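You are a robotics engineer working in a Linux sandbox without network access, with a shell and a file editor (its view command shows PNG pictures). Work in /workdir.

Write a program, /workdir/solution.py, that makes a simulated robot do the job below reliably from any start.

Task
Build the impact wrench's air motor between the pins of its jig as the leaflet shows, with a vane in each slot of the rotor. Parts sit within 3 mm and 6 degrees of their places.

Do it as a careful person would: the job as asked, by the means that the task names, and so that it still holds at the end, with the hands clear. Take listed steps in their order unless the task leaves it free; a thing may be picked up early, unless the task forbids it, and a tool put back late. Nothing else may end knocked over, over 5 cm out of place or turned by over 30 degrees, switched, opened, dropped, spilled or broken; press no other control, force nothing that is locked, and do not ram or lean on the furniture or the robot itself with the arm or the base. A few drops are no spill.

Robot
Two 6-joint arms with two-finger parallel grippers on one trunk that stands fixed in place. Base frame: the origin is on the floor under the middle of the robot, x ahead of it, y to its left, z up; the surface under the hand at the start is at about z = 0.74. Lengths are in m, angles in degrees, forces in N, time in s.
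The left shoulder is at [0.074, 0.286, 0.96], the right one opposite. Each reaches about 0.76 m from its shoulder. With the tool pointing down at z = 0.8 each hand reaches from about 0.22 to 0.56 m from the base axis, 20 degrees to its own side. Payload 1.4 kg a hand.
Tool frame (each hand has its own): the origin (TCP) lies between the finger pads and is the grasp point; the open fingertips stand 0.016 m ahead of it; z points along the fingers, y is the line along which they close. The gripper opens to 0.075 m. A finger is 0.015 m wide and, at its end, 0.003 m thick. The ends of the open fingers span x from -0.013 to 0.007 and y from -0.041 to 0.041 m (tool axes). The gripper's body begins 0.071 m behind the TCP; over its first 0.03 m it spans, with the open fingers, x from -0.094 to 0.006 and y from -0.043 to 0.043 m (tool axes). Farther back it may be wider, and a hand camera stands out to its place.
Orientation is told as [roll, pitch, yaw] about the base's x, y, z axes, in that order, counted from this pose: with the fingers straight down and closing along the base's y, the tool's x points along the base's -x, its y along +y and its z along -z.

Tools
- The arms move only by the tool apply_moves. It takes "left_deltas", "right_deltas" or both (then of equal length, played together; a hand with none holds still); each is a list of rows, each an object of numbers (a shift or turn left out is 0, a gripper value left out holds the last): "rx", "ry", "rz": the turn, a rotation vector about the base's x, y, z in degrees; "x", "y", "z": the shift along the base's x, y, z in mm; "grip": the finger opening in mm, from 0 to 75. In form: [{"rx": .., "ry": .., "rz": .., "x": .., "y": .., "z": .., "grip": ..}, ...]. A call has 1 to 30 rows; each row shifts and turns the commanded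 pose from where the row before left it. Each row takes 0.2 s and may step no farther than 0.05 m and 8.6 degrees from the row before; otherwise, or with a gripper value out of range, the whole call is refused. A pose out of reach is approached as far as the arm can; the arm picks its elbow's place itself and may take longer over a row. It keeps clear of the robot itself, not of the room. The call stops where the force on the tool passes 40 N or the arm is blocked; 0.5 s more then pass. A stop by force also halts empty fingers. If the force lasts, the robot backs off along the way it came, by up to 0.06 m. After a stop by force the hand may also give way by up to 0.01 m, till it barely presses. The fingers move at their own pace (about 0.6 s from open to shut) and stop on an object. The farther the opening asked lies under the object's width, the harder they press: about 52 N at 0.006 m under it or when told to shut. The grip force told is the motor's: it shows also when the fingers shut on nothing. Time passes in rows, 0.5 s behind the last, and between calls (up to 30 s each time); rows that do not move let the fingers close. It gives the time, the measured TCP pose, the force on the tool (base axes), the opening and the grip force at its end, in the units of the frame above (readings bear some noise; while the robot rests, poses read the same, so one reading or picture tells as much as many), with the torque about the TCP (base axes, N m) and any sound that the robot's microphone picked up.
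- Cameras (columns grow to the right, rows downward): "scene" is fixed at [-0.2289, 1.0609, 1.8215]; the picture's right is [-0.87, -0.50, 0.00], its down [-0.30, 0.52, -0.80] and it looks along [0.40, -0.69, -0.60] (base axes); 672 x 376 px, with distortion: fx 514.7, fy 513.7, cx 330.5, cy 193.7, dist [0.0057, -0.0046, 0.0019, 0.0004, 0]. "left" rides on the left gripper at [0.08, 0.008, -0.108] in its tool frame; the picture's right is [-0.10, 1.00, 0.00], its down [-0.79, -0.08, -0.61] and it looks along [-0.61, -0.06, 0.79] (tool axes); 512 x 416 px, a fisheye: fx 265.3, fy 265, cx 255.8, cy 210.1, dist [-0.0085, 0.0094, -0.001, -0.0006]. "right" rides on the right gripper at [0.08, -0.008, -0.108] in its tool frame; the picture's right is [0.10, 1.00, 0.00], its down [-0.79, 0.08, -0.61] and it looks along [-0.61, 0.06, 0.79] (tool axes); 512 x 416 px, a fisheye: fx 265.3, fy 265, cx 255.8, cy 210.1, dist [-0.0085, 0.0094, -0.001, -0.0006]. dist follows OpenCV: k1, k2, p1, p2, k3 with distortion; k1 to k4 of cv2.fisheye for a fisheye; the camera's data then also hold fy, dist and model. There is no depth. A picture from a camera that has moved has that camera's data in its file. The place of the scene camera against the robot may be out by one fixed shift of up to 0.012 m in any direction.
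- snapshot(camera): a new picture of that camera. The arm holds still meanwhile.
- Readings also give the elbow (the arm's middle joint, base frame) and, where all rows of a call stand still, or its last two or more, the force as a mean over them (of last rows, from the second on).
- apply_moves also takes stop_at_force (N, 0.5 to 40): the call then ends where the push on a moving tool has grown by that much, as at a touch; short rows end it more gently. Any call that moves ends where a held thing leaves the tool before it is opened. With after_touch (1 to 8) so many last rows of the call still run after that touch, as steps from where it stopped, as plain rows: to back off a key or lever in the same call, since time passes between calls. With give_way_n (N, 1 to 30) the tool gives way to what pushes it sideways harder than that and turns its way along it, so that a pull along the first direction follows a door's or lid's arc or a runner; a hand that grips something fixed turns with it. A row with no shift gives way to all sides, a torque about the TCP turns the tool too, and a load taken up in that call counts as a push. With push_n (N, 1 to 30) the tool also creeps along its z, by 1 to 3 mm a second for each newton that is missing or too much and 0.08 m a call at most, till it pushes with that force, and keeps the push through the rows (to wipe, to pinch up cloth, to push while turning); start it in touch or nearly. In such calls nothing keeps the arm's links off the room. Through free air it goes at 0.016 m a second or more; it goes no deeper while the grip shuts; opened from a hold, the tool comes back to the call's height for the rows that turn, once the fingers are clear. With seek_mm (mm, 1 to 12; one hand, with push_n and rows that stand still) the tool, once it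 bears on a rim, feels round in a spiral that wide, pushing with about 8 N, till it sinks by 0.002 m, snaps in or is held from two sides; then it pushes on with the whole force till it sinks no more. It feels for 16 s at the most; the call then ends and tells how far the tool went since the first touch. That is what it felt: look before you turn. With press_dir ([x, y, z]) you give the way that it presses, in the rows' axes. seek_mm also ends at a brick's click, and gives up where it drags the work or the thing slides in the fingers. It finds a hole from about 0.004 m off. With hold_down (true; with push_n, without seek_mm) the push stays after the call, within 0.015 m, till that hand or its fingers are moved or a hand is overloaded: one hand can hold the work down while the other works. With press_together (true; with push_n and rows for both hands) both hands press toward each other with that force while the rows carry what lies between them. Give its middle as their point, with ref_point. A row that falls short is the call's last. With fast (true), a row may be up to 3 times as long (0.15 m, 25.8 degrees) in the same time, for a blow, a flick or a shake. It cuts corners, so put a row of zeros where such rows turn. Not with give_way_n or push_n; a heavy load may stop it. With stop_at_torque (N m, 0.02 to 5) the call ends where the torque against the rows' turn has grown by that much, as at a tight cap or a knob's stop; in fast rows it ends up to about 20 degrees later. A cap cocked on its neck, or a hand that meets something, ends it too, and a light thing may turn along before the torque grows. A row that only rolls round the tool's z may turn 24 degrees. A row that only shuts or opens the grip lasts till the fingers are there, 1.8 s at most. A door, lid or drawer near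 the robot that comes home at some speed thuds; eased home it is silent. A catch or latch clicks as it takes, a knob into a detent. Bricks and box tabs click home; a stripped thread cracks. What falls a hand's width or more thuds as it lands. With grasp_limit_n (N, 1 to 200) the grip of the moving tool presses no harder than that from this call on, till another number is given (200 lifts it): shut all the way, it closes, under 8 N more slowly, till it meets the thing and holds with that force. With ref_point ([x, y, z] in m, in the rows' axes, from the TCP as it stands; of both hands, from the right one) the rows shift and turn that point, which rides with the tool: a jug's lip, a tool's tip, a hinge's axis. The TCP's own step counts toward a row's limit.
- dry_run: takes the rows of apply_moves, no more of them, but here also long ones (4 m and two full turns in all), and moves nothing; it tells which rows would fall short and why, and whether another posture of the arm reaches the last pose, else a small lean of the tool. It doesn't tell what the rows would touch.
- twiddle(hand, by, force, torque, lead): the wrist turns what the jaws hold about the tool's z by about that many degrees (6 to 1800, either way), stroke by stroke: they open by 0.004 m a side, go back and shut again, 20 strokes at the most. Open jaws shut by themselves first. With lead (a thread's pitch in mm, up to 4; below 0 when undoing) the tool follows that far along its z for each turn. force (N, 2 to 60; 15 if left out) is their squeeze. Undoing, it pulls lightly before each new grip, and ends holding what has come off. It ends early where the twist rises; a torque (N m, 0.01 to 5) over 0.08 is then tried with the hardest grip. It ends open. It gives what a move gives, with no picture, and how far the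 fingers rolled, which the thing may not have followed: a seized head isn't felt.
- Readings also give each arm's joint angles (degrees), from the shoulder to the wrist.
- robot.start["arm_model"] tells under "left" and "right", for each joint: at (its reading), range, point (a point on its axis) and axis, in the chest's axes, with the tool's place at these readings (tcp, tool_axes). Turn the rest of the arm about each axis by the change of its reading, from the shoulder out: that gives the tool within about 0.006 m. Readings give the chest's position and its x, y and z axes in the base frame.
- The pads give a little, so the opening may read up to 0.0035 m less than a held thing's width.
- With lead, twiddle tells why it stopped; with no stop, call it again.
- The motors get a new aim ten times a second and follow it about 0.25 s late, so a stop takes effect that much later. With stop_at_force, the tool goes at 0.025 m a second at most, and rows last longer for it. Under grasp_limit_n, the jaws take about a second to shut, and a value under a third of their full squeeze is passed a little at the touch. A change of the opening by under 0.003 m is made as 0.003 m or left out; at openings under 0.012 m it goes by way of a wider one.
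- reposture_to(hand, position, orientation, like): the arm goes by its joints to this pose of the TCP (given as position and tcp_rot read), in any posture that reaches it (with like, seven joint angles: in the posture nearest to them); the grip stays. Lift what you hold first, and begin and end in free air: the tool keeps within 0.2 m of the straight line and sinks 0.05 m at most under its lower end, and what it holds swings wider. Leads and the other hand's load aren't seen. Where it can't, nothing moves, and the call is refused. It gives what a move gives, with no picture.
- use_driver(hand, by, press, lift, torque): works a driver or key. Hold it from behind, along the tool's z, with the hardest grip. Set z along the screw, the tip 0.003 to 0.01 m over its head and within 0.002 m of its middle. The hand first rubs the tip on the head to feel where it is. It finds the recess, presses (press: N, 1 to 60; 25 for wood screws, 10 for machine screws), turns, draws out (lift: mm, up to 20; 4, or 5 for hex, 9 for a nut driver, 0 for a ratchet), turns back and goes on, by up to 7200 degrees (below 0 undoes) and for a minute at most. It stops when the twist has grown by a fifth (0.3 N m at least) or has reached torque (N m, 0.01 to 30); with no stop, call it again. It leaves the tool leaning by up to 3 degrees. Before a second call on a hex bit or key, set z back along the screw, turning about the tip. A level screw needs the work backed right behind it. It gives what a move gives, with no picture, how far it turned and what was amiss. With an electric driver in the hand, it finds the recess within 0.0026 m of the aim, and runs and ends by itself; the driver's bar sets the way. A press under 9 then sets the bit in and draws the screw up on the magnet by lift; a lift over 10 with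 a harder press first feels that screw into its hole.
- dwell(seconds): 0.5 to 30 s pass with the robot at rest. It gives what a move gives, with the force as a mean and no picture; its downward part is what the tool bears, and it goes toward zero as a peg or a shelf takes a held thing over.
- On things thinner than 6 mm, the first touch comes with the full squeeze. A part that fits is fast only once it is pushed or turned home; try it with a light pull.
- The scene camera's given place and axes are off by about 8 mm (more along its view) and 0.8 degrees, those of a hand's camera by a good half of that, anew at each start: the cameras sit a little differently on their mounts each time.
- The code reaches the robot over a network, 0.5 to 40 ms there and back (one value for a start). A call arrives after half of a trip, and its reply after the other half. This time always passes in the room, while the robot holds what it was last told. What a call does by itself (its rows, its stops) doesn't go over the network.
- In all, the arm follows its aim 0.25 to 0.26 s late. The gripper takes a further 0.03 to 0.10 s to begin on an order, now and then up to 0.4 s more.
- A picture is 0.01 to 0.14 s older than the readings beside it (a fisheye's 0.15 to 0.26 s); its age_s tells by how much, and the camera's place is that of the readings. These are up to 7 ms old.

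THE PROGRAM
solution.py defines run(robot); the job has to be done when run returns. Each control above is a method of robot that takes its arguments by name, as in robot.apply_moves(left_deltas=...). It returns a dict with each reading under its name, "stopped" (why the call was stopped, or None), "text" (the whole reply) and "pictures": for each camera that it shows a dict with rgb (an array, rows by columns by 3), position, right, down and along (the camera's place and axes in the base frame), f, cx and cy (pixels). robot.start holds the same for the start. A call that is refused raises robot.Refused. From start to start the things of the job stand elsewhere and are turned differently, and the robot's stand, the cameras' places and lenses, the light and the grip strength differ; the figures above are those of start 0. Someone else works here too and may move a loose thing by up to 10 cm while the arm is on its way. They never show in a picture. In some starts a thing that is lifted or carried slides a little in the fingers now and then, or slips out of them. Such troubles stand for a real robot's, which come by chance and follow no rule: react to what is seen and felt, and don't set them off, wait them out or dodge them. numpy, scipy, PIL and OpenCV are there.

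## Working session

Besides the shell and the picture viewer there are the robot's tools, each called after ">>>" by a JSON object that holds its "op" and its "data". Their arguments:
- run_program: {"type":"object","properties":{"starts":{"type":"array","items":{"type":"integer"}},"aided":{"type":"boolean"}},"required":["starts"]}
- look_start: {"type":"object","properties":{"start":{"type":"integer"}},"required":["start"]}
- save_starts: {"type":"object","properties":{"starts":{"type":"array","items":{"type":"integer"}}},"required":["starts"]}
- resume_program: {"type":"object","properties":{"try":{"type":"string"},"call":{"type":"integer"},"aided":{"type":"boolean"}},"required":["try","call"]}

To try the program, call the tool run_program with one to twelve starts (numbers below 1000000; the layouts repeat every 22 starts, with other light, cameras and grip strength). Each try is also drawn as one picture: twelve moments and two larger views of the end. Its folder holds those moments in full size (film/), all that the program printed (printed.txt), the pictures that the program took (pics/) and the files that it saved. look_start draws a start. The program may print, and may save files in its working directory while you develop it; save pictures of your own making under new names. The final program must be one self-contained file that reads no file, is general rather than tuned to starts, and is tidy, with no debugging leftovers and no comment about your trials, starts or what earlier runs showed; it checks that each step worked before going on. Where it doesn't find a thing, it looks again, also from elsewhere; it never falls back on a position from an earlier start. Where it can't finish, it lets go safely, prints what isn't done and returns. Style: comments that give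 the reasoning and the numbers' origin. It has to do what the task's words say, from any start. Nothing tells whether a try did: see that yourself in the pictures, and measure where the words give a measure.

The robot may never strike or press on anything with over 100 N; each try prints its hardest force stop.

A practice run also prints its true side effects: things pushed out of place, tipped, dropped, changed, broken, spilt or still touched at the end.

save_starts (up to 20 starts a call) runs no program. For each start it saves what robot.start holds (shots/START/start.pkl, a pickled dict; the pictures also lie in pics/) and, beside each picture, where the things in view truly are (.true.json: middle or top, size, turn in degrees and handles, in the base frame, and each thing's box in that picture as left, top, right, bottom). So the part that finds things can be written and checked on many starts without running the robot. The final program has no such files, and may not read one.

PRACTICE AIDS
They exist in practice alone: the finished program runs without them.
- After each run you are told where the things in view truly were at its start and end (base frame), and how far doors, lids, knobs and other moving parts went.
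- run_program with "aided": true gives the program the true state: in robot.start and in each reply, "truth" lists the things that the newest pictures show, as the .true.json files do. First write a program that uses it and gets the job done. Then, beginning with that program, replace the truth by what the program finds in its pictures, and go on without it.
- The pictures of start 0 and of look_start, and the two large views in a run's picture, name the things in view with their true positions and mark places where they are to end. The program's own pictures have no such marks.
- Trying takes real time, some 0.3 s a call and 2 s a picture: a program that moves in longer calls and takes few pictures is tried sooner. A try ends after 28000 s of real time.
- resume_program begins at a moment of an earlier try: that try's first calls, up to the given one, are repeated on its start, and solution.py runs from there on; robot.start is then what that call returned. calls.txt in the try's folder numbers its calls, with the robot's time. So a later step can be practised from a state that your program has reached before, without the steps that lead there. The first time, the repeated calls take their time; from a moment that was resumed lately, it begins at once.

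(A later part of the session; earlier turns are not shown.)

```bash
cd /workdir && cat src/80_moves*
```

```text
# ---------------------------------------------------------------- taking things up and setting them down

PAD = 11.0  # the middle of the pads' ends lies this far ahead of the TCP


class Grasps:
    """Ways to hold a thing: tool poses (p, R) in its frame, and what each is worth beforehand.

    `place` gives the middle of the pads' ends for each lean, as (back from the axis, height).
    `width` is what the fingers meet, `opening` how wide they come, `lift` how far up they are clear of it.
    """

    def __init__(self, shape, yaws, leans, places, width, opening, lift):
        rows = [(yaw, lean, *place) for yaw in yaws for lean in leans for place in places(lean)]
        self.yaw, self.lean, back, height = np.array(rows, float).T
        self.R = attitude(self.yaw, self.lean)
        self.p = np.outer(height, EZ) - back[:, None] * (attitude(self.yaw, 0) @ -EX) - PAD * self.R[..., 2]
        clear = Hand(opening, whole=True).gap((shape.points - self.p[:, None]) @ self.R).min(1) > 1
        self.worth = np.where(clear, -0.15 * np.abs(self.lean - 15) - 0.5 * np.abs(back), -np.inf)
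        self.width, self.opening, self.lift = width, opening, lift
        self.release = min(OPEN, max(width + 9, 13))  # under 12 mm the fingers go by way of a wider opening

    def tools(self, pose, which):
        return pose @ self.p[which], pose.R @ self.R[which]

    def holds(self, arm):
        """The pads give a little, so the opening reads less than the width."""
        return max(self.width - 3.5, 0.8) < arm.opening < self.width + 2


def tip_drop(lean):
    """How far the fingers' lowest corner lies below the middle of the pads' ends."""
    return 5 * np.cos(np.radians(lean)) + 6.5 * np.abs(np.sin(np.radians(lean)))


def ring_grasps(shape):
    """Across the outside, away from the notches; an end plate with the fingertips 2 mm above its underside."""
    yaws = [yaw for yaw in range(0, 360, 6) if abs(wrap(yaw - 90, 180)) > 27]
    places = lambda lean: [(0, max(2 + tip_drop(lean), shape.HEIGHT - 13))]
    return Grasps(shape, yaws, range(0, 51, 5), places, 2 * shape.RADIUS, OPEN, 35)


def shaft_grasps(pose):
    """Of a rotor that stands, all round; of one that lies, with the fingers closing level."""
    yaws, leans = range(0, 360, 10), range(0, 51, 5)
    if pose.tilt > 20:
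        yaws, leans = [heading(-pose.R[2])], range(40, 66, 5)
    grasps = Grasps(Rotor(), yaws, leans, lambda lean: [(0, 52)], 2 * Rotor.SHAFT_R, 34, 30)
    grasps.worth -= np.maximum(grasps.lean - 45, 0)  # leaning farther, the camera gets too low to see into the cylinder
    return grasps


def body_grasps(pose):
    """Of a rotor that lies: from above, either way round, with the pads' ends a little past its axis."""
    leans = [side * lean for side in (1, -1) for lean in range(40, 141, 5)]
    places = lambda lean: [(-2 * np.sign(lean), height) for height in (14, 20)]
    grasps = Grasps(Rotor(), heading(pose.R[2]) + np.array([0, 180]), leans, places, 2 * Rotor.RADIUS, 60, 45)
    grasps.worth += 0.15 * (np.abs(grasps.lean - 15) - np.abs(np.abs(grasps.lean) - 90))
    return grasps


def vane_grasps():
    """By the faces, at the top, so that most of it can go into its slot."""
    places = lambda lean: [(back, Vane.HEIGHT - 5) for back in (-4.5, -3, -1.5, 0, 1.5, 3)]
    return Grasps(Vane(), [0, 180], range(5, 51, 5), places, 2 * Vane.HALF_Y, 24, 28)


class Move:
    """A plan: this arm takes the thing with the tool at `grasp` in the thing's frame, and brings it to `goal`."""

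    def __init__(self, arm, thing, grasps, which, goal, merit):
        self.arm, self.thing, self.grasps, self.goal, self.merit = arm, thing, grasps, goal, merit
        self.grasp = Pose(grasps.p[which], grasps.R[which])


def on_table(shape, pose):
    """The pose raised or lowered till the shape rests on the table."""
    return pose.moved(-EZ * (pose @ shape.points)[:, 2].min())


class Handling(Bench):
    def rate(self, arm, thing, grasps, poses, which, openings, lift):
        """How well the grasps `which` (columns) suit a thing at each of some poses (rows)."""
        merits = np.full((len(poses), len(which)), -np.inf)
        if which.any():
            p, R = (np.concatenate(parts) for parts in zip(*(grasps.tools(pose, which) for pose in poses)))
            merits[:, which] = self.ease(arm, p, R, openings, [0, lift], self.known(thing)).reshape(len(poses), -1)
        return merits

    def taking(self, arm, thing, grasps, starts, which):
        return grasps.worth + self.rate(arm, thing, grasps, starts, which & (grasps.worth > -np.inf), [grasps.opening], grasps.lift + 10)

    def setting(self, arm, thing, grasps, goals, which):
        lift = max(grasps.lift, OVER_ALL - (goals[0] @ thing.shape.points)[:, 2].min())
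        return self.rate(arm, thing, grasps, goals, which, [grasps.width, grasps.release], 40 if thing.holder is self.jig else lift)

    def plan(self, thing, grasps, goals, worths=0.0):
        """The best move of a thing to one of these goals, or None."""
        # Away from the jig, heights are seen to some mm only.
        start, moves = max(thing.pose, on_table(thing.shape, thing.pose), key=lambda pose: pose.p[2]), []
        for arm in self.arms:
            taking = self.taking(arm, thing, grasps, [start], True)[0]
            merits = self.setting(arm, thing, grasps, goals, taking > -np.inf) + taking + np.reshape(worths, (-1, 1))
            goal, grasp = np.unravel_index(merits.argmax(), merits.shape)
            moves.append(Move(arm, thing, grasps, grasp, goals[goal], merits.max()))
        return max((move for move in moves if move.merit > -np.inf), key=lambda move: move.merit, default=None)

    def plan_stopover(self, thing, grasps, stops, later_grasps, goals):
        """A move to one of these poses on the table; best to one from which a single move leads to a goal."""
        onward = np.full(len(stops), -100.0)
        for arm in self.arms:
            setting = self.setting(arm, thing, later_grasps, goals, later_grasps.worth > -np.inf).max(0)
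            onward = np.maximum(onward, (self.taking(arm, thing, later_grasps, stops, setting > -np.inf) + setting).max(1))
        return self.plan(thing, grasps, stops, onward)

    def close_on(self, move):
        """Brings the fingers around a thing, looking at it on the way, and shuts them."""
        arm, thing, grasps = move.arm, move.thing, move.grasps
        planned, name = thing.pose, thing.shape.NAME
        self.travel(arm, (thing.pose @ move.grasp).moved(EZ * grasps.lift))
        arm.fingers(grasps.opening)
        for lift in (10, 0, 0, 0, None):
            view = self.look(arm)
            if not self.see(view, thing, 8 if lift else 4) or np.abs(thing.pose.minus(planned)).max() > 15:
                raise Trouble(f"the {name} is not where it was")
            miss = np.abs((thing.pose @ move.grasp).minus(view.tool))
            if miss[:3].max() < 1.3 and miss[3:].max() < 3:
                break
            if lift is None and miss.max() > 4:
                raise Trouble(f"the hand doesn't get to the {name}")
            if lift:
                arm.move((thing.pose @ move.grasp).moved(EZ * lift))
            elif lift is not None:
                arm.come_down(thing.pose @ move.grasp)
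        arm.fingers(0)
        if not grasps.holds(arm):
            arm.fingers(grasps.opening)
            raise Trouble(f"the fingers missed the {name}")
        # The pads have centred it between them.
        grip = view.tool.inv() @ thing.pose
        arm.held, arm.squeezed = thing, arm.opening
        thing.grip = grip.moved(-EY * (grip @ (EZ * (move.grasp @ (EZ * PAD))[2]))[1])

    def pick(self, move):
        self.close_on(move)
        move.thing.holder = None
        move.arm.move(move.arm.goal.moved(EZ * (move.grasps.lift + 10)), pace=6)

    def let_go(self, move):
        arm, thing = move.arm, move.thing
        thing.pose, thing.grip, arm.held = arm.goal @ thing.grip, None, None
        arm.fingers(move.grasps.release)
        arm.move(arm.goal.moved(EZ * move.grasps.lift), pace=6)

    def set_down(self, move, pose):
        """On the table. The aim lies 3 mm too low, so that the thing surely bears on it."""
        arm, thing = move.arm, move.thing
        self.travel(arm, pose.moved(EZ * 15) @ thing.grip.inv())
        self.look(arm)
        arm.move(pose.moved(-EZ * 3) @ thing.grip.inv(), pace=3)
        self.let_go(move)
        thing.pose = pose

    def miss(self, arm, base, target):
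        """How far the held thing is from a pose in the frame of the thing `base`, along that pose's axes."""
        view = self.look(arm)
        if not self.see(view, base):
            raise Trouble(f"the {base.shape.NAME} is not to be seen")
        return ((base.pose @ target).inv() @ view.tool @ arm.held.grip).minus(Pose())

    def align(self, arm, base, target, within):
        """Brings the held thing to a pose in free air; `within` is what will do along its x and y."""
        slacks = []
        for attempt in range(6):
            arm.come_down(base.pose @ target @ arm.held.grip.inv())
            miss = self.miss(arm, base, target)
            if (np.abs(miss) < np.r_[within, 1.5, 1, 1, 1.5] * (1 + 0.2 * attempt)).all():
                return
            slacks.append(arm.slack)
            arm.slack = np.mean(slacks, axis=0)  # part of each miss is chance, which the next one won't repeat
        if np.abs(miss).max() > 2.5:
            raise Trouble(f"the hand doesn't bring the {arm.held.shape.NAME} to its place")

    def lower(self, arm, base, target, wiggle=()):
        """Lowers the held thing to a pose; tells how far it stays above that.

        The arm gives by about 1 mm per newton up and down, so a thing that stands on a rim bears on it lightly,
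        and a wiggle (shifts along the thing's x and y, and turns about its z) lets it find the opening.
        """
        steps = [(0, 0, 0), *wiggle, (0, 0, 0)]
        arm.move(*(base.pose @ target @ upright((x, y, 0), yaw) @ arm.held.grip.inv() for x, y, yaw in steps), pace=4, turning=2)
        slack = arm.slack
        miss = self.miss(arm, base, target)
        arm.slack = slack  # what holds the thing back is no error of the arm's
        if np.hypot(*miss[:2]) > 4.5:
            raise Trouble(f"the {arm.held.shape.NAME} has gone down beside its place")
        return miss[2]

    def enter(self, arm, base, rim, within, *patterns):
        """Starts the held thing into an opening; `rim` is its pose where it meets that."""
        for size in (4, 5, 6):
            self.align(arm, base, rim.moved(EZ * 3), within)
            for wiggle in [()] + [pattern(size) for pattern in patterns]:
                if self.lower(arm, base, rim.moved(-EZ * 7), wiggle) < 3.5:
                    return
        raise Trouble(f"the {arm.held.shape.NAME} doesn't go in")

    def seat(self, arm, base, goal):
        """Lowers the held thing till it is at its goal; each further try aims lower, and so presses harder."""
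        for beyond, wiggle in ((0, ()), (3, ()), (3, spiral(2.5)), (6, spiral(4))):
            if self.lower(arm, base, goal.moved(-EZ * beyond), wiggle) < 2.5 + beyond:
                return
        raise Trouble(f"the {arm.held.shape.NAME} doesn't go down to its seat")


def spiral(size):
    """Friction and backlash swallow the first 2 mm of a wiggle."""
    return [(*(radius * level(36 * step)[:2]), 0.6 * radius * np.sin(0.4 * step))
            for step, radius in enumerate(np.linspace(1.5, size, int(10 * size)))]


def zigzag(size):
    return [(0, y, 0) for x, y, yaw in spiral(size)]


def twist(size):
    return [(0, 0, share * size) for share in (0.5, -0.5, 1, -1)]
```

```bash
cd /workdir && cat src/70_bench* src/60_find*
```

```text
# ---------------------------------------------------------------- what the robot knows of the bench

ON_BLACK = Jig.SEAT + 12
ON_CYLINDER = ON_BLACK + Cylinder.HEIGHT


class Thing:
    """`pose` is where it was last seen, in the room. While a hand holds it, `grip` is its pose in the tool frame.
    `seat` is a part's place in the jig or a vane's in the rack; while it sits there, that is its `holder`."""

    def __init__(self, shape, seat=None, holder=None):
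        self.shape, self.seat, self.holder = shape, seat, holder
        self.pose = self.grip = self.last = None

    def lose(self, where=None):
        """Its place is no longer known; the last one tells where to look first."""
        self.last, self.pose, self.grip = where or self.pose or self.last, None, None


def play_in_grip(thing):
    """The covariance of a held thing's pose in the tool frame. The pads centre it and square it;
    it may slide along them, swing about the line between them, and a round thing may roll."""
    if isinstance(thing.shape, Vane):  # seen edge on, only its sliding lengthwise can be told
        return covariance([0.1, 0.4, 0.1, 0.5, 0.1, 0.3]) + along(3 * thing.grip.R[:, 2], np.zeros(3))
    return covariance([3, 0.4, 3, 0.5, 4, 0.5]) + along(np.zeros(3), 4 * thing.grip.R[:, 2])


class Bench:
    # Where each arm looks over the table from: the distance from its waist, the heading toward
    # the robot's middle, the height and the lean. The leaflet stays clear of the hand at that height.
    LOOKOUTS = [(320, 10, 240, 0), (440, 8, 230, 10), (450, 33, 220, 10), (370, 38, 230, 3)]
    OTHERWISE = [(0, 0), (25, 6), (15, -7)]  # each new survey looks from a little elsewhere: nearer, and aside

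    def __init__(self, robot):
        self.robot, self.calibration = robot, Calibration()
        self.arms = [Arm(robot, side, self.calibration) for side in ("left", "right")]
        self.jig, self.leaflet, self.rack = Thing(Jig()), Thing(Leaflet()), Thing(Rack())
        self.black, self.cylinder = Thing(BlackPlate(), EZ * Jig.SEAT), Thing(Cylinder(), EZ * ON_BLACK)
        self.rotor, self.bronze = Thing(Rotor(), EZ * ON_BLACK), Thing(BronzePlate(), EZ * ON_CYLINDER)
        self.vanes = [Thing(Vane(), slot, self.rack) for slot in Rack.SLOTS]  # those not yet in the rotor
        self.overview, self.table, self.surveys = [], None, 0

    @property
    def things(self):
        return [self.jig, self.leaflet, self.rack, self.bronze, self.black, self.cylinder, self.rotor] + self.vanes

    def known(self, *but):
        """The (shape, pose) of the things that stand at known places."""
        return [(thing.shape, thing.pose) for thing in self.things if thing.pose and not thing.grip and thing not in but]

    def travel(self, arm, pose):
        for other in self.arms:
            if other is not arm:
                other.park()
        arm.travel(pose)

    def picture(self, arm):
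        arm.take_readings(self.robot.dwell(seconds=0.5))  # a picture is up to 0.26 s old
        return self.robot.snapshot(camera=arm.side)["pictures"][arm.side]

    def look(self, arm):
        """Takes a picture. That shows how a held thing sits in the hand and, if the jig is in it, where the tool truly is."""
        view = View(self.picture(arm))
        expected = self.calibration.true(arm, arm.reading)
        tool, carried = arm.correction @ expected, [(Hand(arm.opening), Pose())]
        if arm.held:
            view.place(Pose(), arm.mount, carried)
            self.measure_grip(view, arm.held, [(shape, tool.inv() @ pose) for shape, pose in self.known()])
            carried.append((arm.held.shape, arm.held.grip))
        view.place(tool, arm.mount, carried)
        self.sight_jig(view, arm, arm.reading, carried, 8 if arm.travelled else 4)
        arm.correction = view.tool @ expected.inv()
        arm.slack = view.tool.minus(self.calibration.true(arm, arm.aim))
        arm.travelled = False
        return view

    def sight_jig(self, view, arm, reading, carried, error):
        """Corrects a view's pose, which may be off by `error` mm, by the jig in it."""
        spread = [error, error, error, error / 5, error / 5, error / 5]
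        found = search(view, self.jig.shape, [Pose()], spread, self.known(self.jig), pixels_for(view, np.zeros(3), 1.5 * error))
        view.anchored = found.score > SEEN and found.count > 100
        if view.anchored:
            if arm.travelled:
                self.calibration.learn(arm, reading, found)
            view.place(found.pose.inv() @ view.tool, arm.mount, carried)

    def measure_grip(self, view, thing, others):
        spread = play_in_grip(thing)
        found = fit(view, thing.shape, thing.grip, spread, others)
        if found.score < CLEARLY and thing.shape.SYMMETRY:
            swung = [Pose(R=turn(EY * angle)) @ thing.grip for angle in range(-30, 31, 10)]
            anew = locate(view, thing.shape, swung, spread, others, 24, within=15)
            found = anew if anew.score > found.score + 0.08 else found
        if found.score > SEEN:
            thing.grip = found.pose

    def see(self, view, thing, error=5.0, least=SEEN):
        """Finds a thing anew within about `error` mm of its last place; tells whether it was there."""
        if thing is self.jig:
            return view.anchored
        if thing.holder is self.jig:
            return self.see_seated(view, thing, 15)
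        if thing.holder is self.rack:  # a vane alone is too small and too like its neighbours
            return self.see(view, self.rack, error) and self.shows_vane(view, thing) is not False
        racked = [vane for vane in self.vanes if vane.holder is thing]
        shape, pose = Rack([vane.seat for vane in racked]) if racked else thing.shape, thing.pose
        spread = [error, error, error / 2] + ([1, 1, 4] if pose.tilt < 10 else [4, 4, 6])
        found = locate(view, shape, [pose], spread, self.known(thing, *racked), pixels_for(view, pose.p, 1.5 * error), within=15)
        if found.score < least or found.count < 30:
            return False
        self.note(thing, found.pose)
        return True

    def note(self, thing, pose):
        thing.pose = pose
        for vane in self.vanes:
            if vane.holder is thing:
                vane.pose = pose @ Pose(vane.seat)

    def see_seated(self, view, thing, within=180):
        """Tells whether a part is at its place in the jig."""
        pose = upright(thing.seat, thing.pose.yaw if thing.pose else 0)
        found = locate(view, thing.shape, [pose], [1, 1, 0.4, 0.2, 0.2, 4], self.known(thing), pixels_for(view, pose.p, 4.5), within)
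        if found.score < SEEN or found.count < 30 or np.linalg.norm(found.pose.p - thing.seat) > 2.5:
            return False
        thing.pose, thing.holder = found.pose, self.jig
        return True

    def shows_vane(self, view, vane):
        """Whether a vane stands in its slot of the rack (a score of 0.3 or more; an empty slot has under 0.1), or None if hidden."""
        found = fit(view, vane.shape, self.rack.pose @ Pose(vane.seat), [0.7, 0.7, 0.7, 0.5, 0.5, 1], self.known(vane), (2, 1.5, 1.2))
        return bool(found.score > 0.15) if found.count > 30 else None

    def survey(self):
        """Looks over the table with both hands, and learns the arms' errors from the jig in these pictures."""
        shots, (back, aside) = [], self.OTHERWISE[self.surveys % len(self.OTHERWISE)]
        self.surveys += 1
        for arm in self.arms:
            for distance, inward, height, lean in self.LOOKOUTS:
                yaw = -(inward + aside) * arm.outward
                place = arm.chain.points[0] * [1, 1, 0] + (distance - back) * level(yaw) + EZ * (TABLE + height)
                self.travel(arm, self.calibration.base @ Pose(place, attitude(yaw, lean)))
                if arm.opening < OPEN - 2:
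                    arm.fingers(OPEN)
                shots.append((arm, self.picture(arm), arm.reading))
            if arm.mount is arm.told_mount:
                found = best(measure_mount(picture, arm.told_mount) for _, picture, _ in shots[-2:])
                if found.score < CLEARLY:
                    raise Trouble(f"the {arm.side} camera doesn't show its fingers")
                arm.mount = found.pose
        carried = [(Hand(OPEN), Pose())]
        views = [(View(picture), arm, reading) for arm, picture, reading in shots]
        place = lambda view, arm, reading: view.place(self.calibration.true(arm, reading), arm.mount, carried)
        if not self.jig.pose:
            for shot in views:
                place(*shot)
            found = best(find_jig(view) for view, _, _ in views[1:3] + views[5:7])
            if found.score < SEEN:
                raise Trouble("the jig is not to be found")
            self.calibration.base = upright(found.pose.p * [1, 1, 0], found.pose.yaw).inv() @ self.calibration.base
            self.jig.pose = Pose()
        for shot in sorted(views, key=lambda shot: np.linalg.norm(self.calibration.true(*shot[1:]).p)):
            place(*shot)
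            self.sight_jig(*shot, carried, 25)
        for shot in views:
            place(*shot)
        self.overview = [view for view, _, _ in views]
        self.table = Plan(self.overview, *WORK_AREA, 10, [], not_table)
        loose = [thing for thing in self.things[2:] if thing.holder is not self.jig]
        for thing in loose:
            thing.lose()
        for thing in [self.leaflet] * (not self.leaflet.pose) + loose:
            if thing not in self.vanes and not self.find(thing):
                raise Trouble(f"the {thing.shape.NAME} is not to be found")

    def find(self, thing):
        """Looks for a thing in the overview and, where that leaves a doubt, from close up."""
        finder, known, last = FINDERS[type(thing.shape)], self.known(thing), thing.last
        spots, found = likely_spots(self.overview, thing.shape, known, last), Fit(Pose())
        for spot in spots:
            middle = spot.p + EZ * 15
            clear = [view for view in self.overview
                     if view.shows(view.pixels(middle), 20) and not hidden(middle[None], view.pose.p, view.hand, 5)[0]]
            clear.sort(key=lambda view: np.linalg.norm(view.pose.p - middle))
            found = best([found] + [finder(view, thing.shape, spot, known) for view in clear[:3]])
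            if found.score > CLEARLY:
                break
        if found.score < CLEARLY and thing is not self.leaflet:
            for spot in spots[thing is self.rotor:]:
                views = [self.inspect(spot.p)]
                found = best([found, finder(views[0], thing.shape, spot, known)])
                if found.score < CLEARLY and thing is self.rotor:
                    for _ in range(2):
                        views.append(self.inspect(spot.p, views))
                    found = best([found, find_fallen_rotor(views, thing.shape, spot, known)])
                if found.score > CLEARLY or found.score > SEEN and len(views) > 1:
                    break
        if found.score < SEEN:
            return False
        # With few vanes left the rack's ends look alike, but nobody turns it round.
        reversed_ = thing is self.rack and last and abs(wrap(found.pose.yaw - last.yaw)) > 90
        self.note(thing, found.pose @ upright((0, 0, 0), 180) if reversed_ else found.pose)
        return True

    def free_spots(self, radius, near, count):
        """Places on the table with nothing within `radius`, well apart, the nearest to a point first."""
        steps = np.arange(-radius, radius + 1, Plan.CELL)
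        points = self.table.points * [1, 1, 0]
        taken = ~self.table.seen | (self.table.marked > 0.5)
        free = cv2.filter2D(taken.astype(np.float32), -1, (np.hypot(*np.meshgrid(steps, steps)) <= radius).astype(np.float32)) < 8
        for shape, pose in self.known():
            free &= shape.gap(pose.inv() @ (points + EZ * 3)) > radius
        points, spots = points[free], []
        while len(points) and len(spots) < count:
            spots.append(points[np.linalg.norm(points - near, axis=1).argmin()])
            points = points[np.linalg.norm(points - spots[-1], axis=1) > 45]
        return spots

    def inspect(self, point, before=()):
        """A view of a place on the table from as near as is safe, and from another side than those before."""
        yaws, leans = (grid.ravel() for grid in np.meshgrid(np.arange(-100, 101, 10), np.arange(0, 51, 10)))
        R = attitude(yaws, leans)
        p = np.tile(point * [1, 1, 0] + EZ * (OVER_ALL + 18), (len(R), 1))
        apart = np.min([np.abs(wrap(yaws - heading(point - view.pose.p))) for view in before] + [60 + 0 * yaws], axis=0)
        merits = np.array([self.ease(arm, p, R, [OPEN], [0], self.known()) for arm in self.arms])
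        merits += 0.7 * apart - 0.2 * leans - 0.1 * np.abs(yaws)
        if merits.max() == -np.inf:
            raise Trouble("a place on the table is out of reach")
        side, choice = np.unravel_index(merits.argmax(), merits.shape)
        self.travel(self.arms[side], Pose(p[choice], R[choice]))
        return self.look(self.arms[side])

    def ease(self, arm, p, R, openings, lifts, obstacles):
        """How well each of many tool poses suits: -inf if a joint or something around forbids it.
        The joints must also allow the poses that lie higher by `lifts`."""
        room = np.min([arm.chain.room(self.calibration.joints(arm, p + EZ * lift, R)) for lift in lifts], axis=0)
        ease = np.full(len(p), -np.inf)
        usable = np.flatnonzero(room > 3)
        if not len(usable):
            return ease
        p, R, gap = p[usable], R[usable], np.inf
        near = lambda points: points[np.linalg.norm(points[:, None] - p[None, ::7], axis=2).min(1) < 200]
        around = near(np.vstack([pose @ shape.points for shape, pose in obstacles]))
        for opening in openings:
            hand = Hand(opening, whole=True)
            points = hand.points @ R.transpose(0, 2, 1) + p[:, None]
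            gap = np.minimum(gap, 3 * points[..., 2].min(1))  # the table is flat and well known
            gap = np.minimum(gap, hand.gap((around - p[:, None]) @ R).min(1, initial=np.inf))
            for shape, pose in obstacles:
                gap = np.minimum(gap, shape.gap(pose.inv() @ points).min(1) - (3 if isinstance(shape, Leaflet) else 0))
        # Other things on the bench are not modelled: the hand's bulk should keep above them.
        bulk = points[:, hand.points[:, 2] < -30]
        risk = (self.table.at(self.table.marked, bulk) * np.clip(55 - bulk[..., 2], 0, 20)).max(1)
        merit = np.minimum(room[usable], 15) + 3 * np.minimum(gap, 5) - 0.5 * risk
        ease[usable] = np.where(gap > 1, merit, -np.inf)
        return ease

# ---------------------------------------------------------------- finding the things
# The colours' bounds (see View.colours) lie between the green table's and the things', in any light.

# Shares of a shape's edges that must be there. True fits reach 0.55 to 0.85, false ones hardly 0.4.
SEEN, CLEARLY = 0.42, 0.56
WORK_AREA = (-320, -340), (460, 760)  # corner and size: all that the arms reach around the jig


def not_table(red, blue, light):
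    return (red > 0.1) | (blue > 0.12) | (light < -0.7)


def wood(red, blue, light):
    return (red > 0.2) & (blue < -0.06)


def jig_blue(red, blue, light):
    return blue - 0.5 * red > 0.15


def colour_at(view, points):
    return np.median(view.sample(view.colours, view.pixels(points)), axis=0)


def trusted(found, count):
    """A fit of fewer edges than this may be chance."""
    return found if found.count >= count else Fit(found.pose)


def find_jig(view):
    """Before the jig is known, the room's frame is the robot's."""
    spots = Plan([view], (280, -250), (440, 560), 6, [], jig_blue).spots(Jig(), range(-40, 41, 10), 3)
    return best(trusted(search(view, Jig(), [spot.moved(by=EZ * yaw) for yaw in (-7, 0, 7)], [20, 20, 12, 3, 3, 20]), 150)
                for spot in spots)


def likely_spots(views, shape, known, last):
    """Where on the table a blob has about this shape's size and is not yet accounted for. `last` is its last pose, if any."""
    if isinstance(shape, Leaflet):
        return [Pose(EX * 120)]
    if isinstance(shape, Rack):
        return Plan(views, *WORK_AREA, shape.HEIGHT, known, wood).spots(shape, range(0, 180, 6), 5)
    if isinstance(shape, Ring):
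        return Plan(views, *WORK_AREA, 0.9 * shape.HEIGHT, known, not_table).spots(shape, [0], 5)
    # The rotor mirrors the table, so its blob may be faint; it is likeliest in its rack, or near where it last was.
    hole = next(pose @ Pose(np.r_[Rack.HOLE, Rack.HEIGHT]) for other, pose in known if isinstance(other, Rack))
    spots = [spot for spot in Plan(views, *WORK_AREA, 24, known, not_table).spots(shape, [0], 14)
             if clearance(spot.p[None] + EZ * 18, known) > 4]
    return [hole] + sorted(spots, key=lambda spot: np.linalg.norm((spot.p - (last or hole).p)[:2]))[:4]


def clearance(points, known):
    return min(shape.gap(pose.inv() @ points).min() for shape, pose in known)


def find_leaflet(view, shape, spot, known):
    poses = [spot.moved(EX * x, EZ * yaw) for x in (-45, -15, 15, 45) for yaw in (-6, 0, 6)]
    found = trusted(search(view, shape, poses, [15, 0.1, 0.1, 0.1, 0.1, 4], known, keep=1), 60)
    return Fit(upright(found.pose.p * EX, found.pose.yaw), found.score, found.count)


def right_shade(view, shape, pose):
    """The two end plates are of one size, but the black one is darker than the table and the bronze one is not."""
    if not isinstance(shape, (BlackPlate, BronzePlate)):
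        return True
    return (colour_at(view, pose @ arc(20, shape.HEIGHT)[:, :3])[2] < -0.12) == isinstance(shape, BlackPlate)


def find_ring(view, shape, spot, known):
    found = locate(view, shape, [spot], [15, 15, 3, 1, 1, 30], known, pixels_for(view, spot.p, 16))
    return trusted(found, 130) if right_shade(view, shape, found.pose) else Fit(found.pose)


def find_rack(view, shape, spot, known):
    poses = [spot.moved(by=EZ * yaw) for yaw in (-5, 0, 5)]
    found = trusted(search(view, shape, poses, [15, 15, 3, 1, 1, 8], known, pixels_for(view, spot.p, 20)), 100)
    quarters = [rectangle(*sorted((10 * a, 46 * a)), *sorted((15 * b, 76 * b)), shape.HEIGHT) for a in (-1, 1) for b in (-1, 1)]
    if not all(wood(*colour_at(view, found.pose @ quarter[:, :3])) for quarter in quarters):
        return Fit(found.pose)
    # Both ends have the same outline; the vanes, redder than the wood, tell them apart.
    redness = lambda pose: sum(colour_at(view, pose @ line((x, y, 22), (x, y, 42))[:, :3])[0] for x, y, _ in shape.SLOTS)
    return Fit(max((found.pose @ upright((0, 0, 0), yaw) for yaw in (0, 180)), key=redness), found.score, found.count)


def find_standing_rotor(view, shape, spot, known):
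    """In the rack's hole, or on its stub."""
    pose = upright(np.r_[spot.p[:2], max(spot.p[2], shape.STUB)])
    return trusted(locate(view, shape, [pose], [12, 12, 3, 1.5, 1.5, 30], known, pixels_for(view, spot.p, 22)), 150)


def grain(views, middle, count):
    """The few directions, level or sloping, along which most edges near a point run in all these views."""
    steps = np.arange(-18, 19, 1.5)
    points = middle + np.stack(np.meshgrid(steps, steps, [0, 10]), -1).reshape(-1, 3)
    ways, slopes = np.meshgrid(np.arange(-88, 92, 4), np.arange(-40, 41, 5), indexing="ij")
    directions = (attitude(ways.ravel(), slopes.ravel()) @ -EX).reshape(ways.shape + (3,))
    votes = 0
    for view in views:
        change = np.column_stack([view.sample(slope, view.pixels(points)).mean(1) for slope in view.slopes])
        weight = np.minimum(np.linalg.norm(change, axis=1), 15)
        # Seen from the camera, a direction along its line of sight would fit every edge.
        seen = unit(directions - (directions @ unit(middle - view.pose.p))[..., None] * unit(middle - view.pose.p))
        votes = votes + np.log(np.exp(-0.5 * (seen @ unit(view.per_mm(points, change)).T / 0.07) ** 2) @ weight + 1)
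    peaks = np.argwhere(votes == cv2.dilate(votes, np.ones((7, 7))))
    return directions[tuple(peaks[np.argsort(-votes[tuple(peaks.T)])[:count]].T)]


def find_fallen_rotor(views, shape, spot, known):
    """Lying or leaning. Its slots give its axis; it takes views from two sides to tell its ends apart."""
    middle, spread = spot.p + EZ * shape.RADIUS, [15, 15, 5, 6, 6, 6]
    poses = [Pose(middle, turn_onto(EZ, end * axis)) @ upright(-EZ * shape.HEIGHT / 2, spin)
             for axis in grain(views, middle, 2) for end in (1, -1) for spin in (0, 15, 30, 45)]
    starts = [start for view in views for pose in poses
              for start in slide_to_edges(view, shape, pose, spread, known, pixels_for(view, middle, 24), 1)]
    fits = [fit(views, shape, start.pose, spread, known, (5, 4, 3, 2.5)) for start in ranked(starts, 24)]
    flipped = Pose(EZ * shape.HEIGHT, turn(EX * 180))

    def judged(pose):
        """The views agree to about 1 mm only, so each gets a fit of its own."""
        pose = fit(views, shape, pose, spread, known, (3, 2.5, 2)).pose
        scores = [[fit(view, part, pose, [1] * 6, known, (2, 1.2)).score for part in (shape, Only(shape, shape.ends))] for view in views]
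        points = pose @ shape.points
        return Fit(pose, np.mean(scores) * (clearance(points, known) > -8 and points[:, 2].min() > -8))

    return best(judged(pose) for found in ranked(fits, 3) for pose in (found.pose, found.pose @ flipped))


FINDERS = {Leaflet: find_leaflet, BlackPlate: find_ring, BronzePlate: find_ring, Cylinder: find_ring,
           Rack: find_rack, Rotor: find_standing_rotor}


def shows_filled(view, pose, known):
    """Whether a vane's top is in the slot along x of a rotor at this pose, or None if the slot is hidden.
    Steel and shadow have a redness of 0.25, a vane 0.5 to 0.8."""
    points = pose @ np.array([(x, y, Rotor.HEIGHT + 0.5) for x in range(9, 17) for y in (-0.8, 0, 0.8)])
    points = points[view.shows(view.pixels(points)) & ~hidden(points, view.pose.p, view.hand + known, 0.4)]
    if len(points) < 18:
        return None
    return bool(np.percentile(view.sample(view.colours, view.pixels(points))[:, 0], 65) > 0.39)
```

```bash
cd /workdir && cat src/50_arm* src/40_chain* src/10_geom*
```

```text
# ---------------------------------------------------------------- moving an arm
# The room's frame is the jig's: the origin lies on the table under its middle, x points away from its label.

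class Trouble(Exception):
    """A step did not work out; whoever started it looks again and tries anew."""


FINGERS_DOWN = np.diag([-1.0, 1.0, -1.0])
TABLE = 740.0  # height in the base frame
OPEN = 75.0
OVER_ALL = 100.0  # loads travel this high: the pins and the rotor's shaft end 86 mm above the table


def attitude(yaw, lean):
    """The tool with its fingers closing level. They lean by `lean` from straight down toward the heading `yaw`."""
    angles = np.stack(np.broadcast_arrays(-np.asarray(lean, float), yaw), -1)
    return Rotation.from_euler("yz", angles, degrees=True).as_matrix() @ FINGERS_DOWN


class Calibration:
    """Tells where the tools truly are from where they are read, and learns that from sightings of the jig.

    Offsets of the joints and a sag under gravity explain the readings' error to about 1 mm and 0.25 degrees;
    the rest is play. They are kept in a Kalman filter, with the place of the robot's base.
    """
    BASE = [25, 25, 4, 0.3, 0.3, 3]
    ARM = [1.5, 1.5, 1.5, 3, 2.5, 1] + [0.7] * 3 + [1, 1, 1, 0.25, 0.25, 0.25]  # offsets, sag, the hand on its flange
    PLAY = np.diag([1.3, 1.3, 1.3, 0.25, 0.25, 0.25]) ** 2

    def __init__(self):
        self.base = Pose(-EZ * TABLE)
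        self.covariance = np.diag(self.BASE + 2 * self.ARM) ** 2
        self.values = np.zeros(len(self.covariance))

    def parts(self, arm, values):
        """The base's pose, the arm's offsets and sags, and the hand's pose on its flange."""
        offsets, sag, flange = np.split(values[6:].reshape(2, -1)[int(arm.side == "right")], [6, 9])
        return self.base.moved(values[:3], values[3:6]), offsets, sag, Pose(flange[:3], turn(flange[3:]))

    def error(self, arm, reading, values):
        """The error as two factors: the true pose is first @ reading @ second."""
        base, offsets, sag, flange = self.parts(arm, values)
        joints = arm.chain.inverse(reading.p, reading.R)
        tool, points, axes = arm.chain.forward(joints)
        levers = (np.cross(tool @ [-20, 0, -90] - points[1:4], -EZ) * axes[1:4]).sum(1) / [300, 300, 100]
        bent = arm.chain.forward(joints + offsets + np.r_[0, sag * levers, 0, 0])[0]
        return base @ bent @ tool.inv(), flange

    def joints(self, arm, p, R):
        """The joints' readings for many tool poses in the room, with the sag as it is over the jig."""
        base, offsets, sag, _ = self.parts(arm, self.values)
        return arm.chain.inverse(base.inv() @ p, base.R.T @ R) - offsets - np.r_[0, sag * [1.4, 0.8, 0.4], 0, 0]

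    def true(self, arm, reading, values=None):
        first, second = self.error(arm, reading, self.values if values is None else values)
        return first @ reading @ second

    def reading_for(self, arm, pose):
        reading = self.base.inv() @ pose
        for _ in range(3):
            first, second = self.error(arm, reading, self.values)
            reading = first.inv() @ pose @ second.inv()
        return reading

    def slopes(self, arm, reading):
        """How the jig would seem to move with each of the values."""
        back = self.true(arm, reading).inv()
        return np.column_stack([(self.true(arm, reading, self.values + 0.01 * step) @ back).minus(Pose()) / 0.01
                                for step in np.eye(len(self.values))])

    def learn(self, arm, reading, jig):
        slopes = self.slopes(arm, reading)
        miss = jig.pose.minus(Pose())
        spread = slopes @ self.covariance @ slopes.T + self.PLAY + np.linalg.inv(jig.information + 1e-3 * np.eye(6))
        # A sighting far from all that was seen before tells more about the moment than about the arm.
        spread *= max(1.0, miss @ np.linalg.solve(spread, miss) / 20)
        gain = self.covariance @ slopes.T @ np.linalg.inv(spread)
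        self.values = self.values - gain @ miss
        self.covariance = self.covariance - gain @ slopes @ self.covariance


class Arm:
    def __init__(self, robot, side, calibration):
        self.robot, self.side, self.calibration = robot, side, calibration
        self.outward = 1 if side == "left" else -1
        start = robot.start
        self.chain = Chain(start["arm_model"][side], Pose(1000 * np.array(start["chest position"]), np.transpose(start["chest axes"])))
        self.held, self.squeezed = None, 0.0  # the thing between the fingers, and the opening as they shut on it
        self.take_readings(start)
        self.aim = self.reading  # what the arm was last told, in the terms of its readings
        self.slack = np.zeros(6)  # how far the last picture showed the tool from where that should put it
        self.told_mount = self.mount = self.reading.inv() @ View(start["pictures"][side]).told
        self.correction = Pose()  # from the calibration's pose of the tool to the one last seen
        self.travelled = True

    def take_readings(self, reply):
        rotation = Rotation.from_euler("xyz", reply[self.side + "_tcp_rot"], degrees=True).as_matrix() @ FINGERS_DOWN
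        self.reading = Pose(1000 * np.array(reply[self.side + "_position"]), rotation)
        self.opening = 1000 * reply[self.side + "_grip_width"]
        self.force = np.array(reply[self.side + "_contact_force"])
        if reply.get("stopped"):
            self.aim = self.reading  # the robot goes on from where the tool is
        if self.held and self.opening < self.squeezed / 2:
            thing, self.held = self.held, None
            thing.lose(self.calibration.true(self, self.reading) @ thing.grip)
            raise Trouble(f"the {thing.shape.NAME} has slipped from the fingers")

    @property
    def goal(self):
        """Where the tool should be, going by what it was told."""
        return self.calibration.true(self, self.aim).moved(self.slack[:3], self.slack[3:])

    def play(self, rows):
        for first in range(0, len(rows), 30):
            reply = self.robot.apply_moves(**{self.side + "_deltas": rows[first:first + 30]})
            self.take_readings(reply)
            if reply["stopped"]:
                raise Trouble(f"the {self.side} arm was stopped ({reply['stopped']})")

    def follow(self, aims, pace, turning=6.0):
        """Goes through these aims by rows of at most `pace` mm and `turning` degrees."""
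        rows = []
        for aim in aims:
            step = aim.minus(self.aim)
            for left in range(int(max(np.linalg.norm(step[:3]) / pace, np.linalg.norm(step[3:]) / turning)) + 1, 0, -1):
                row = (aim.minus(self.aim) / left).round(1)  # the robot takes rows in tenths
                rows.append(dict(zip(("x", "y", "z", "rx", "ry", "rz"), row.tolist())))
                self.aim = self.aim.moved(row[:3], row[3:])
        self.play(rows)

    def aim_for(self, pose):
        return self.calibration.reading_for(self, pose.moved(-self.slack[:3], -self.slack[3:]))

    def move(self, *poses, pace=10.0, turning=6.0):
        """A short way through poses in the room."""
        self.follow([self.aim_for(pose) for pose in poses], pace, turning)

    def come_down(self, pose):
        """Friction and backlash leave each joint up to 0.3 degrees behind, which swallows a small step.
        So a fine move goes by way of a pose above, from which each joint arrives from the same side each time."""
        aim = self.aim_for(pose)
        joints = self.chain.inverse(aim.p + EZ * 10, aim.R)
        swung = self.chain.forward(joints + [0.6, -0.6, -0.2, 0.7, 1.6, -1.5])[0]  # sideways these cancel at the TCP
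        self.follow([swung, aim], pace=4)

    def fingers(self, opening):
        self.play([{"grip": float(np.clip(opening, 0, OPEN))}])

    def lowest(self, pose):
        """The height of the lowest point of the hand and its load."""
        points = Hand(self.opening).points
        if self.held:
            points = np.vstack([points, self.held.grip @ self.held.shape.points])
        return (pose @ points)[:, 2].min()

    def within_reach(self, aim):
        """An aim in free air, drawn toward the arm's waist as far as the joints need."""
        inward = unit((self.chain.points[0] - aim.p) * [1, 1, 0])
        shifts = np.outer(np.arange(0, 150, 3.0), inward)
        fits = self.chain.room(self.chain.inverse(aim.p + shifts, np.tile(aim.R, (len(shifts), 1, 1)))) > 0.5
        return aim.moved(shifts[fits.argmax()])

    def travel(self, pose):
        """Up, across over everything on the table, and down to a pose."""
        start = self.goal
        self.slack, self.correction, self.travelled = np.zeros(6), Pose(), True
        high = lambda at: at.moved(EZ * max(0.0, OVER_ALL - self.lowest(at)))
        first, last = (self.within_reach(self.aim_for(high(at))) for at in (start, pose))
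        ends = [self.chain.inverse(aim.p, aim.R) for aim in (first, last)]
        count = int(max(np.linalg.norm(last.p - first.p) / 28, np.abs(ends[1] - ends[0]).max() / 6)) + 1
        across = []
        for share in np.arange(count + 1) / count:
            # Turning as the joints would keeps them within their ranges.
            aim = Pose(first.p + share * (last.p - first.p), self.chain.forward(ends[0] + share * (ends[1] - ends[0]))[0].R)
            across.append(self.within_reach(self.aim_for(high(self.calibration.true(self, aim)))))
        self.follow(across + [self.aim_for(pose)], pace=30, turning=8)
        # In free air the tool trails its aim by 3 mm at most. More shows that a row fell short, and the robot went on from there.
        for most in (4, 4, 12):
            if np.abs(self.reading.minus(self.aim) * [1, 1, 1, 2, 2, 2]).max() < most:
                return
            self.aim = self.reading
            self.move(pose)
        raise Trouble(f"the {self.side} arm doesn't get to where it is to go")

    def park(self):
        """Out of the other arm's way, beside its own shoulder."""
        pose = self.calibration.base @ Pose([260, 400 * self.outward, TABLE + 250], attitude(20 * self.outward, 0))
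        if np.linalg.norm(pose.p - self.goal.p) > 60:
            self.travel(pose)

# ---------------------------------------------------------------- an arm's joints

def angle_about(axis, a, b):
    """The angle from a to b about an axis that is square to both."""
    return np.degrees(np.arctan2((np.cross(a, b) * axis).sum(-1), (a * b).sum(-1)))


class Chain:
    """The arm as the robot tells it: a waist, three parallel joints (shoulder, elbow, wrist),
    a sideways joint, and the tool's roll, whose axes meet."""
    # Close to a straight elbow (14 degrees) the tool lies centimetres from where it is read.
    LEAST_ELBOW = 30.0

    def __init__(self, model, chest):
        used = [0, 1, 3, 4, 5, 6]  # the model lists a seventh joint that these arms lack
        mirrored = np.sign(model["axis"][0][2])  # the left arm counts three of its joints the other way
        signs = np.array([mirrored, 1, 1, 1, mirrored, mirrored])[:, None]
        self.at = np.array(model["at"])[used] * signs[:, 0]
        self.low, self.high = np.sort(np.array(model["range"])[used] * signs).T
        self.low[2] = self.LEAST_ELBOW
        self.points = chest @ (1000 * np.array(model["point"])[used])
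        self.axes = unit(np.array(model["axis"])[used] * signs) @ chest.R.T
        self.tool = chest @ Pose(1000 * np.array(model["tcp"]), Rotation.from_matrix(np.transpose(model["tool_axes"])).as_matrix())
        waist, shoulder, elbow, wrist, sideways, roll = self.points
        centre = roll + (sideways - roll) @ self.axes[5] * self.axes[5]
        self.centre = self.tool.inv() @ centre
        self.shoulder = np.linalg.norm((shoulder - waist)[:2]), shoulder[2]
        self.links = np.linalg.norm([elbow - shoulder, wrist - elbow, centre - wrist], axis=1)
        self.zero = self.at - self._angles(self.tool.p, self.tool.R)

    def forward(self, joints):
        """The tool's pose, and a point on each joint's axis with its direction."""
        pose, points, axes = Pose(), [], []
        for point, axis, R in zip(self.points, self.axes, turn(self.axes * (joints - self.at)[:, None])):
            points.append(pose @ point)
            axes.append(pose.R @ axis)
            pose = pose @ Pose(point - R @ point, R)
        return pose @ self.tool, np.array(points), np.array(axes)

    def _angles(self, p, R):
        upper, fore, drop = self.links
        centre = p + R @ self.centre - self.points[0] * [1, 1, 0]
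        outward = unit(centre * [1, 1, 0])
        across = np.cross(EZ, outward)
        sideways = unit(np.cross(across, R[..., 2]))
        down = np.cross(sideways, across)
        span = centre - drop * down - outward * self.shoulder[0] - EZ * self.shoulder[1]
        length = np.linalg.norm(span, axis=-1)
        bend = np.arccos(np.clip((length ** 2 - upper ** 2 - fore ** 2) / (2 * upper * fore), -1, 1))
        shoulder = angle_about(across, EZ, span) - np.degrees(np.arctan2(fore * np.sin(bend), upper + fore * np.cos(bend)))
        wrist = angle_about(across, -EZ, down) - shoulder - np.degrees(bend)
        return np.stack([angle_about(EZ, EX, outward), shoulder, np.degrees(bend), wrist,
                         angle_about(sideways, down, R[..., 2]), angle_about(R[..., 2], sideways, R[..., 0])], -1)

    def inverse(self, p, R):
        """The joint angles for one tool pose or for many; a pose too far away gets a straight elbow."""
        middle = (self.low + self.high) / 2
        return middle + wrap(self.zero + self._angles(p, R) - middle)

    def room(self, joints):
        """How many degrees are left to the nearest end of a joint's range."""
        return np.minimum(joints - self.low, self.high - joints).min(-1)
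from functools import cached_property

import cv2
import numpy as np
from scipy.spatial import ConvexHull
from scipy.spatial.transform import Rotation

# ---------------------------------------------------------------- geometry (mm, degrees)

EX, EY, EZ = np.eye(3)


def unit(v):
    return v / np.maximum(np.linalg.norm(v, axis=-1, keepdims=True), 1e-12)


def turn(vector):
    """Rotation matrix of a rotation vector in degrees."""
    return Rotation.from_rotvec(vector, degrees=True).as_matrix()


def turn_of(matrix):
    return Rotation.from_matrix(matrix).as_rotvec(degrees=True)


def turn_onto(a, b):
    """The smallest rotation that takes direction a to direction b."""
    axis = np.cross(a, b)
    return turn(unit(axis) * np.degrees(np.arctan2(np.linalg.norm(axis), a @ b)))


def heading(v):
    return np.degrees(np.arctan2(v[1], v[0]))


def level(angle):
    """The level unit vector with this heading."""
    return np.array([np.cos(np.radians(angle)), np.sin(np.radians(angle)), 0.0])


def wrap(angle, period=360.0):
    return (angle + period / 2) % period - period / 2


class Pose:
    """A rigid transform; `pose @ points` maps them from its own frame to its parent's."""

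    def __init__(self, p=(0, 0, 0), R=np.eye(3)):
        self.p, self.R = np.array(p, float), np.array(R, float)

    def __matmul__(self, other):
        if isinstance(other, Pose):
            return Pose(self.R @ other.p + self.p, self.R @ other.R)
        return np.asarray(other, float) @ self.R.T + self.p

    def inv(self):
        return Pose(-self.R.T @ self.p, self.R.T)

    def moved(self, shift=(0, 0, 0), by=(0, 0, 0)):
        """Shifted, and turned about its own origin, both along the parent's axes."""
        return Pose(self.p + shift, turn(by) @ self.R)

    def minus(self, other):
        """The shift and the turn that lead from `other` to this pose, as six numbers."""
        return np.r_[self.p - other.p, turn_of(self.R @ other.R.T)]

    @property
    def yaw(self):
        return heading((turn_onto(self.R[:, 2], EZ) @ self.R)[:, 0])

    @property
    def tilt(self):
        return np.degrees(np.arccos(np.clip(self.R[2, 2], -1, 1)))


def upright(p, yaw=0.0):
    return Pose(p, turn(EZ * yaw))
```

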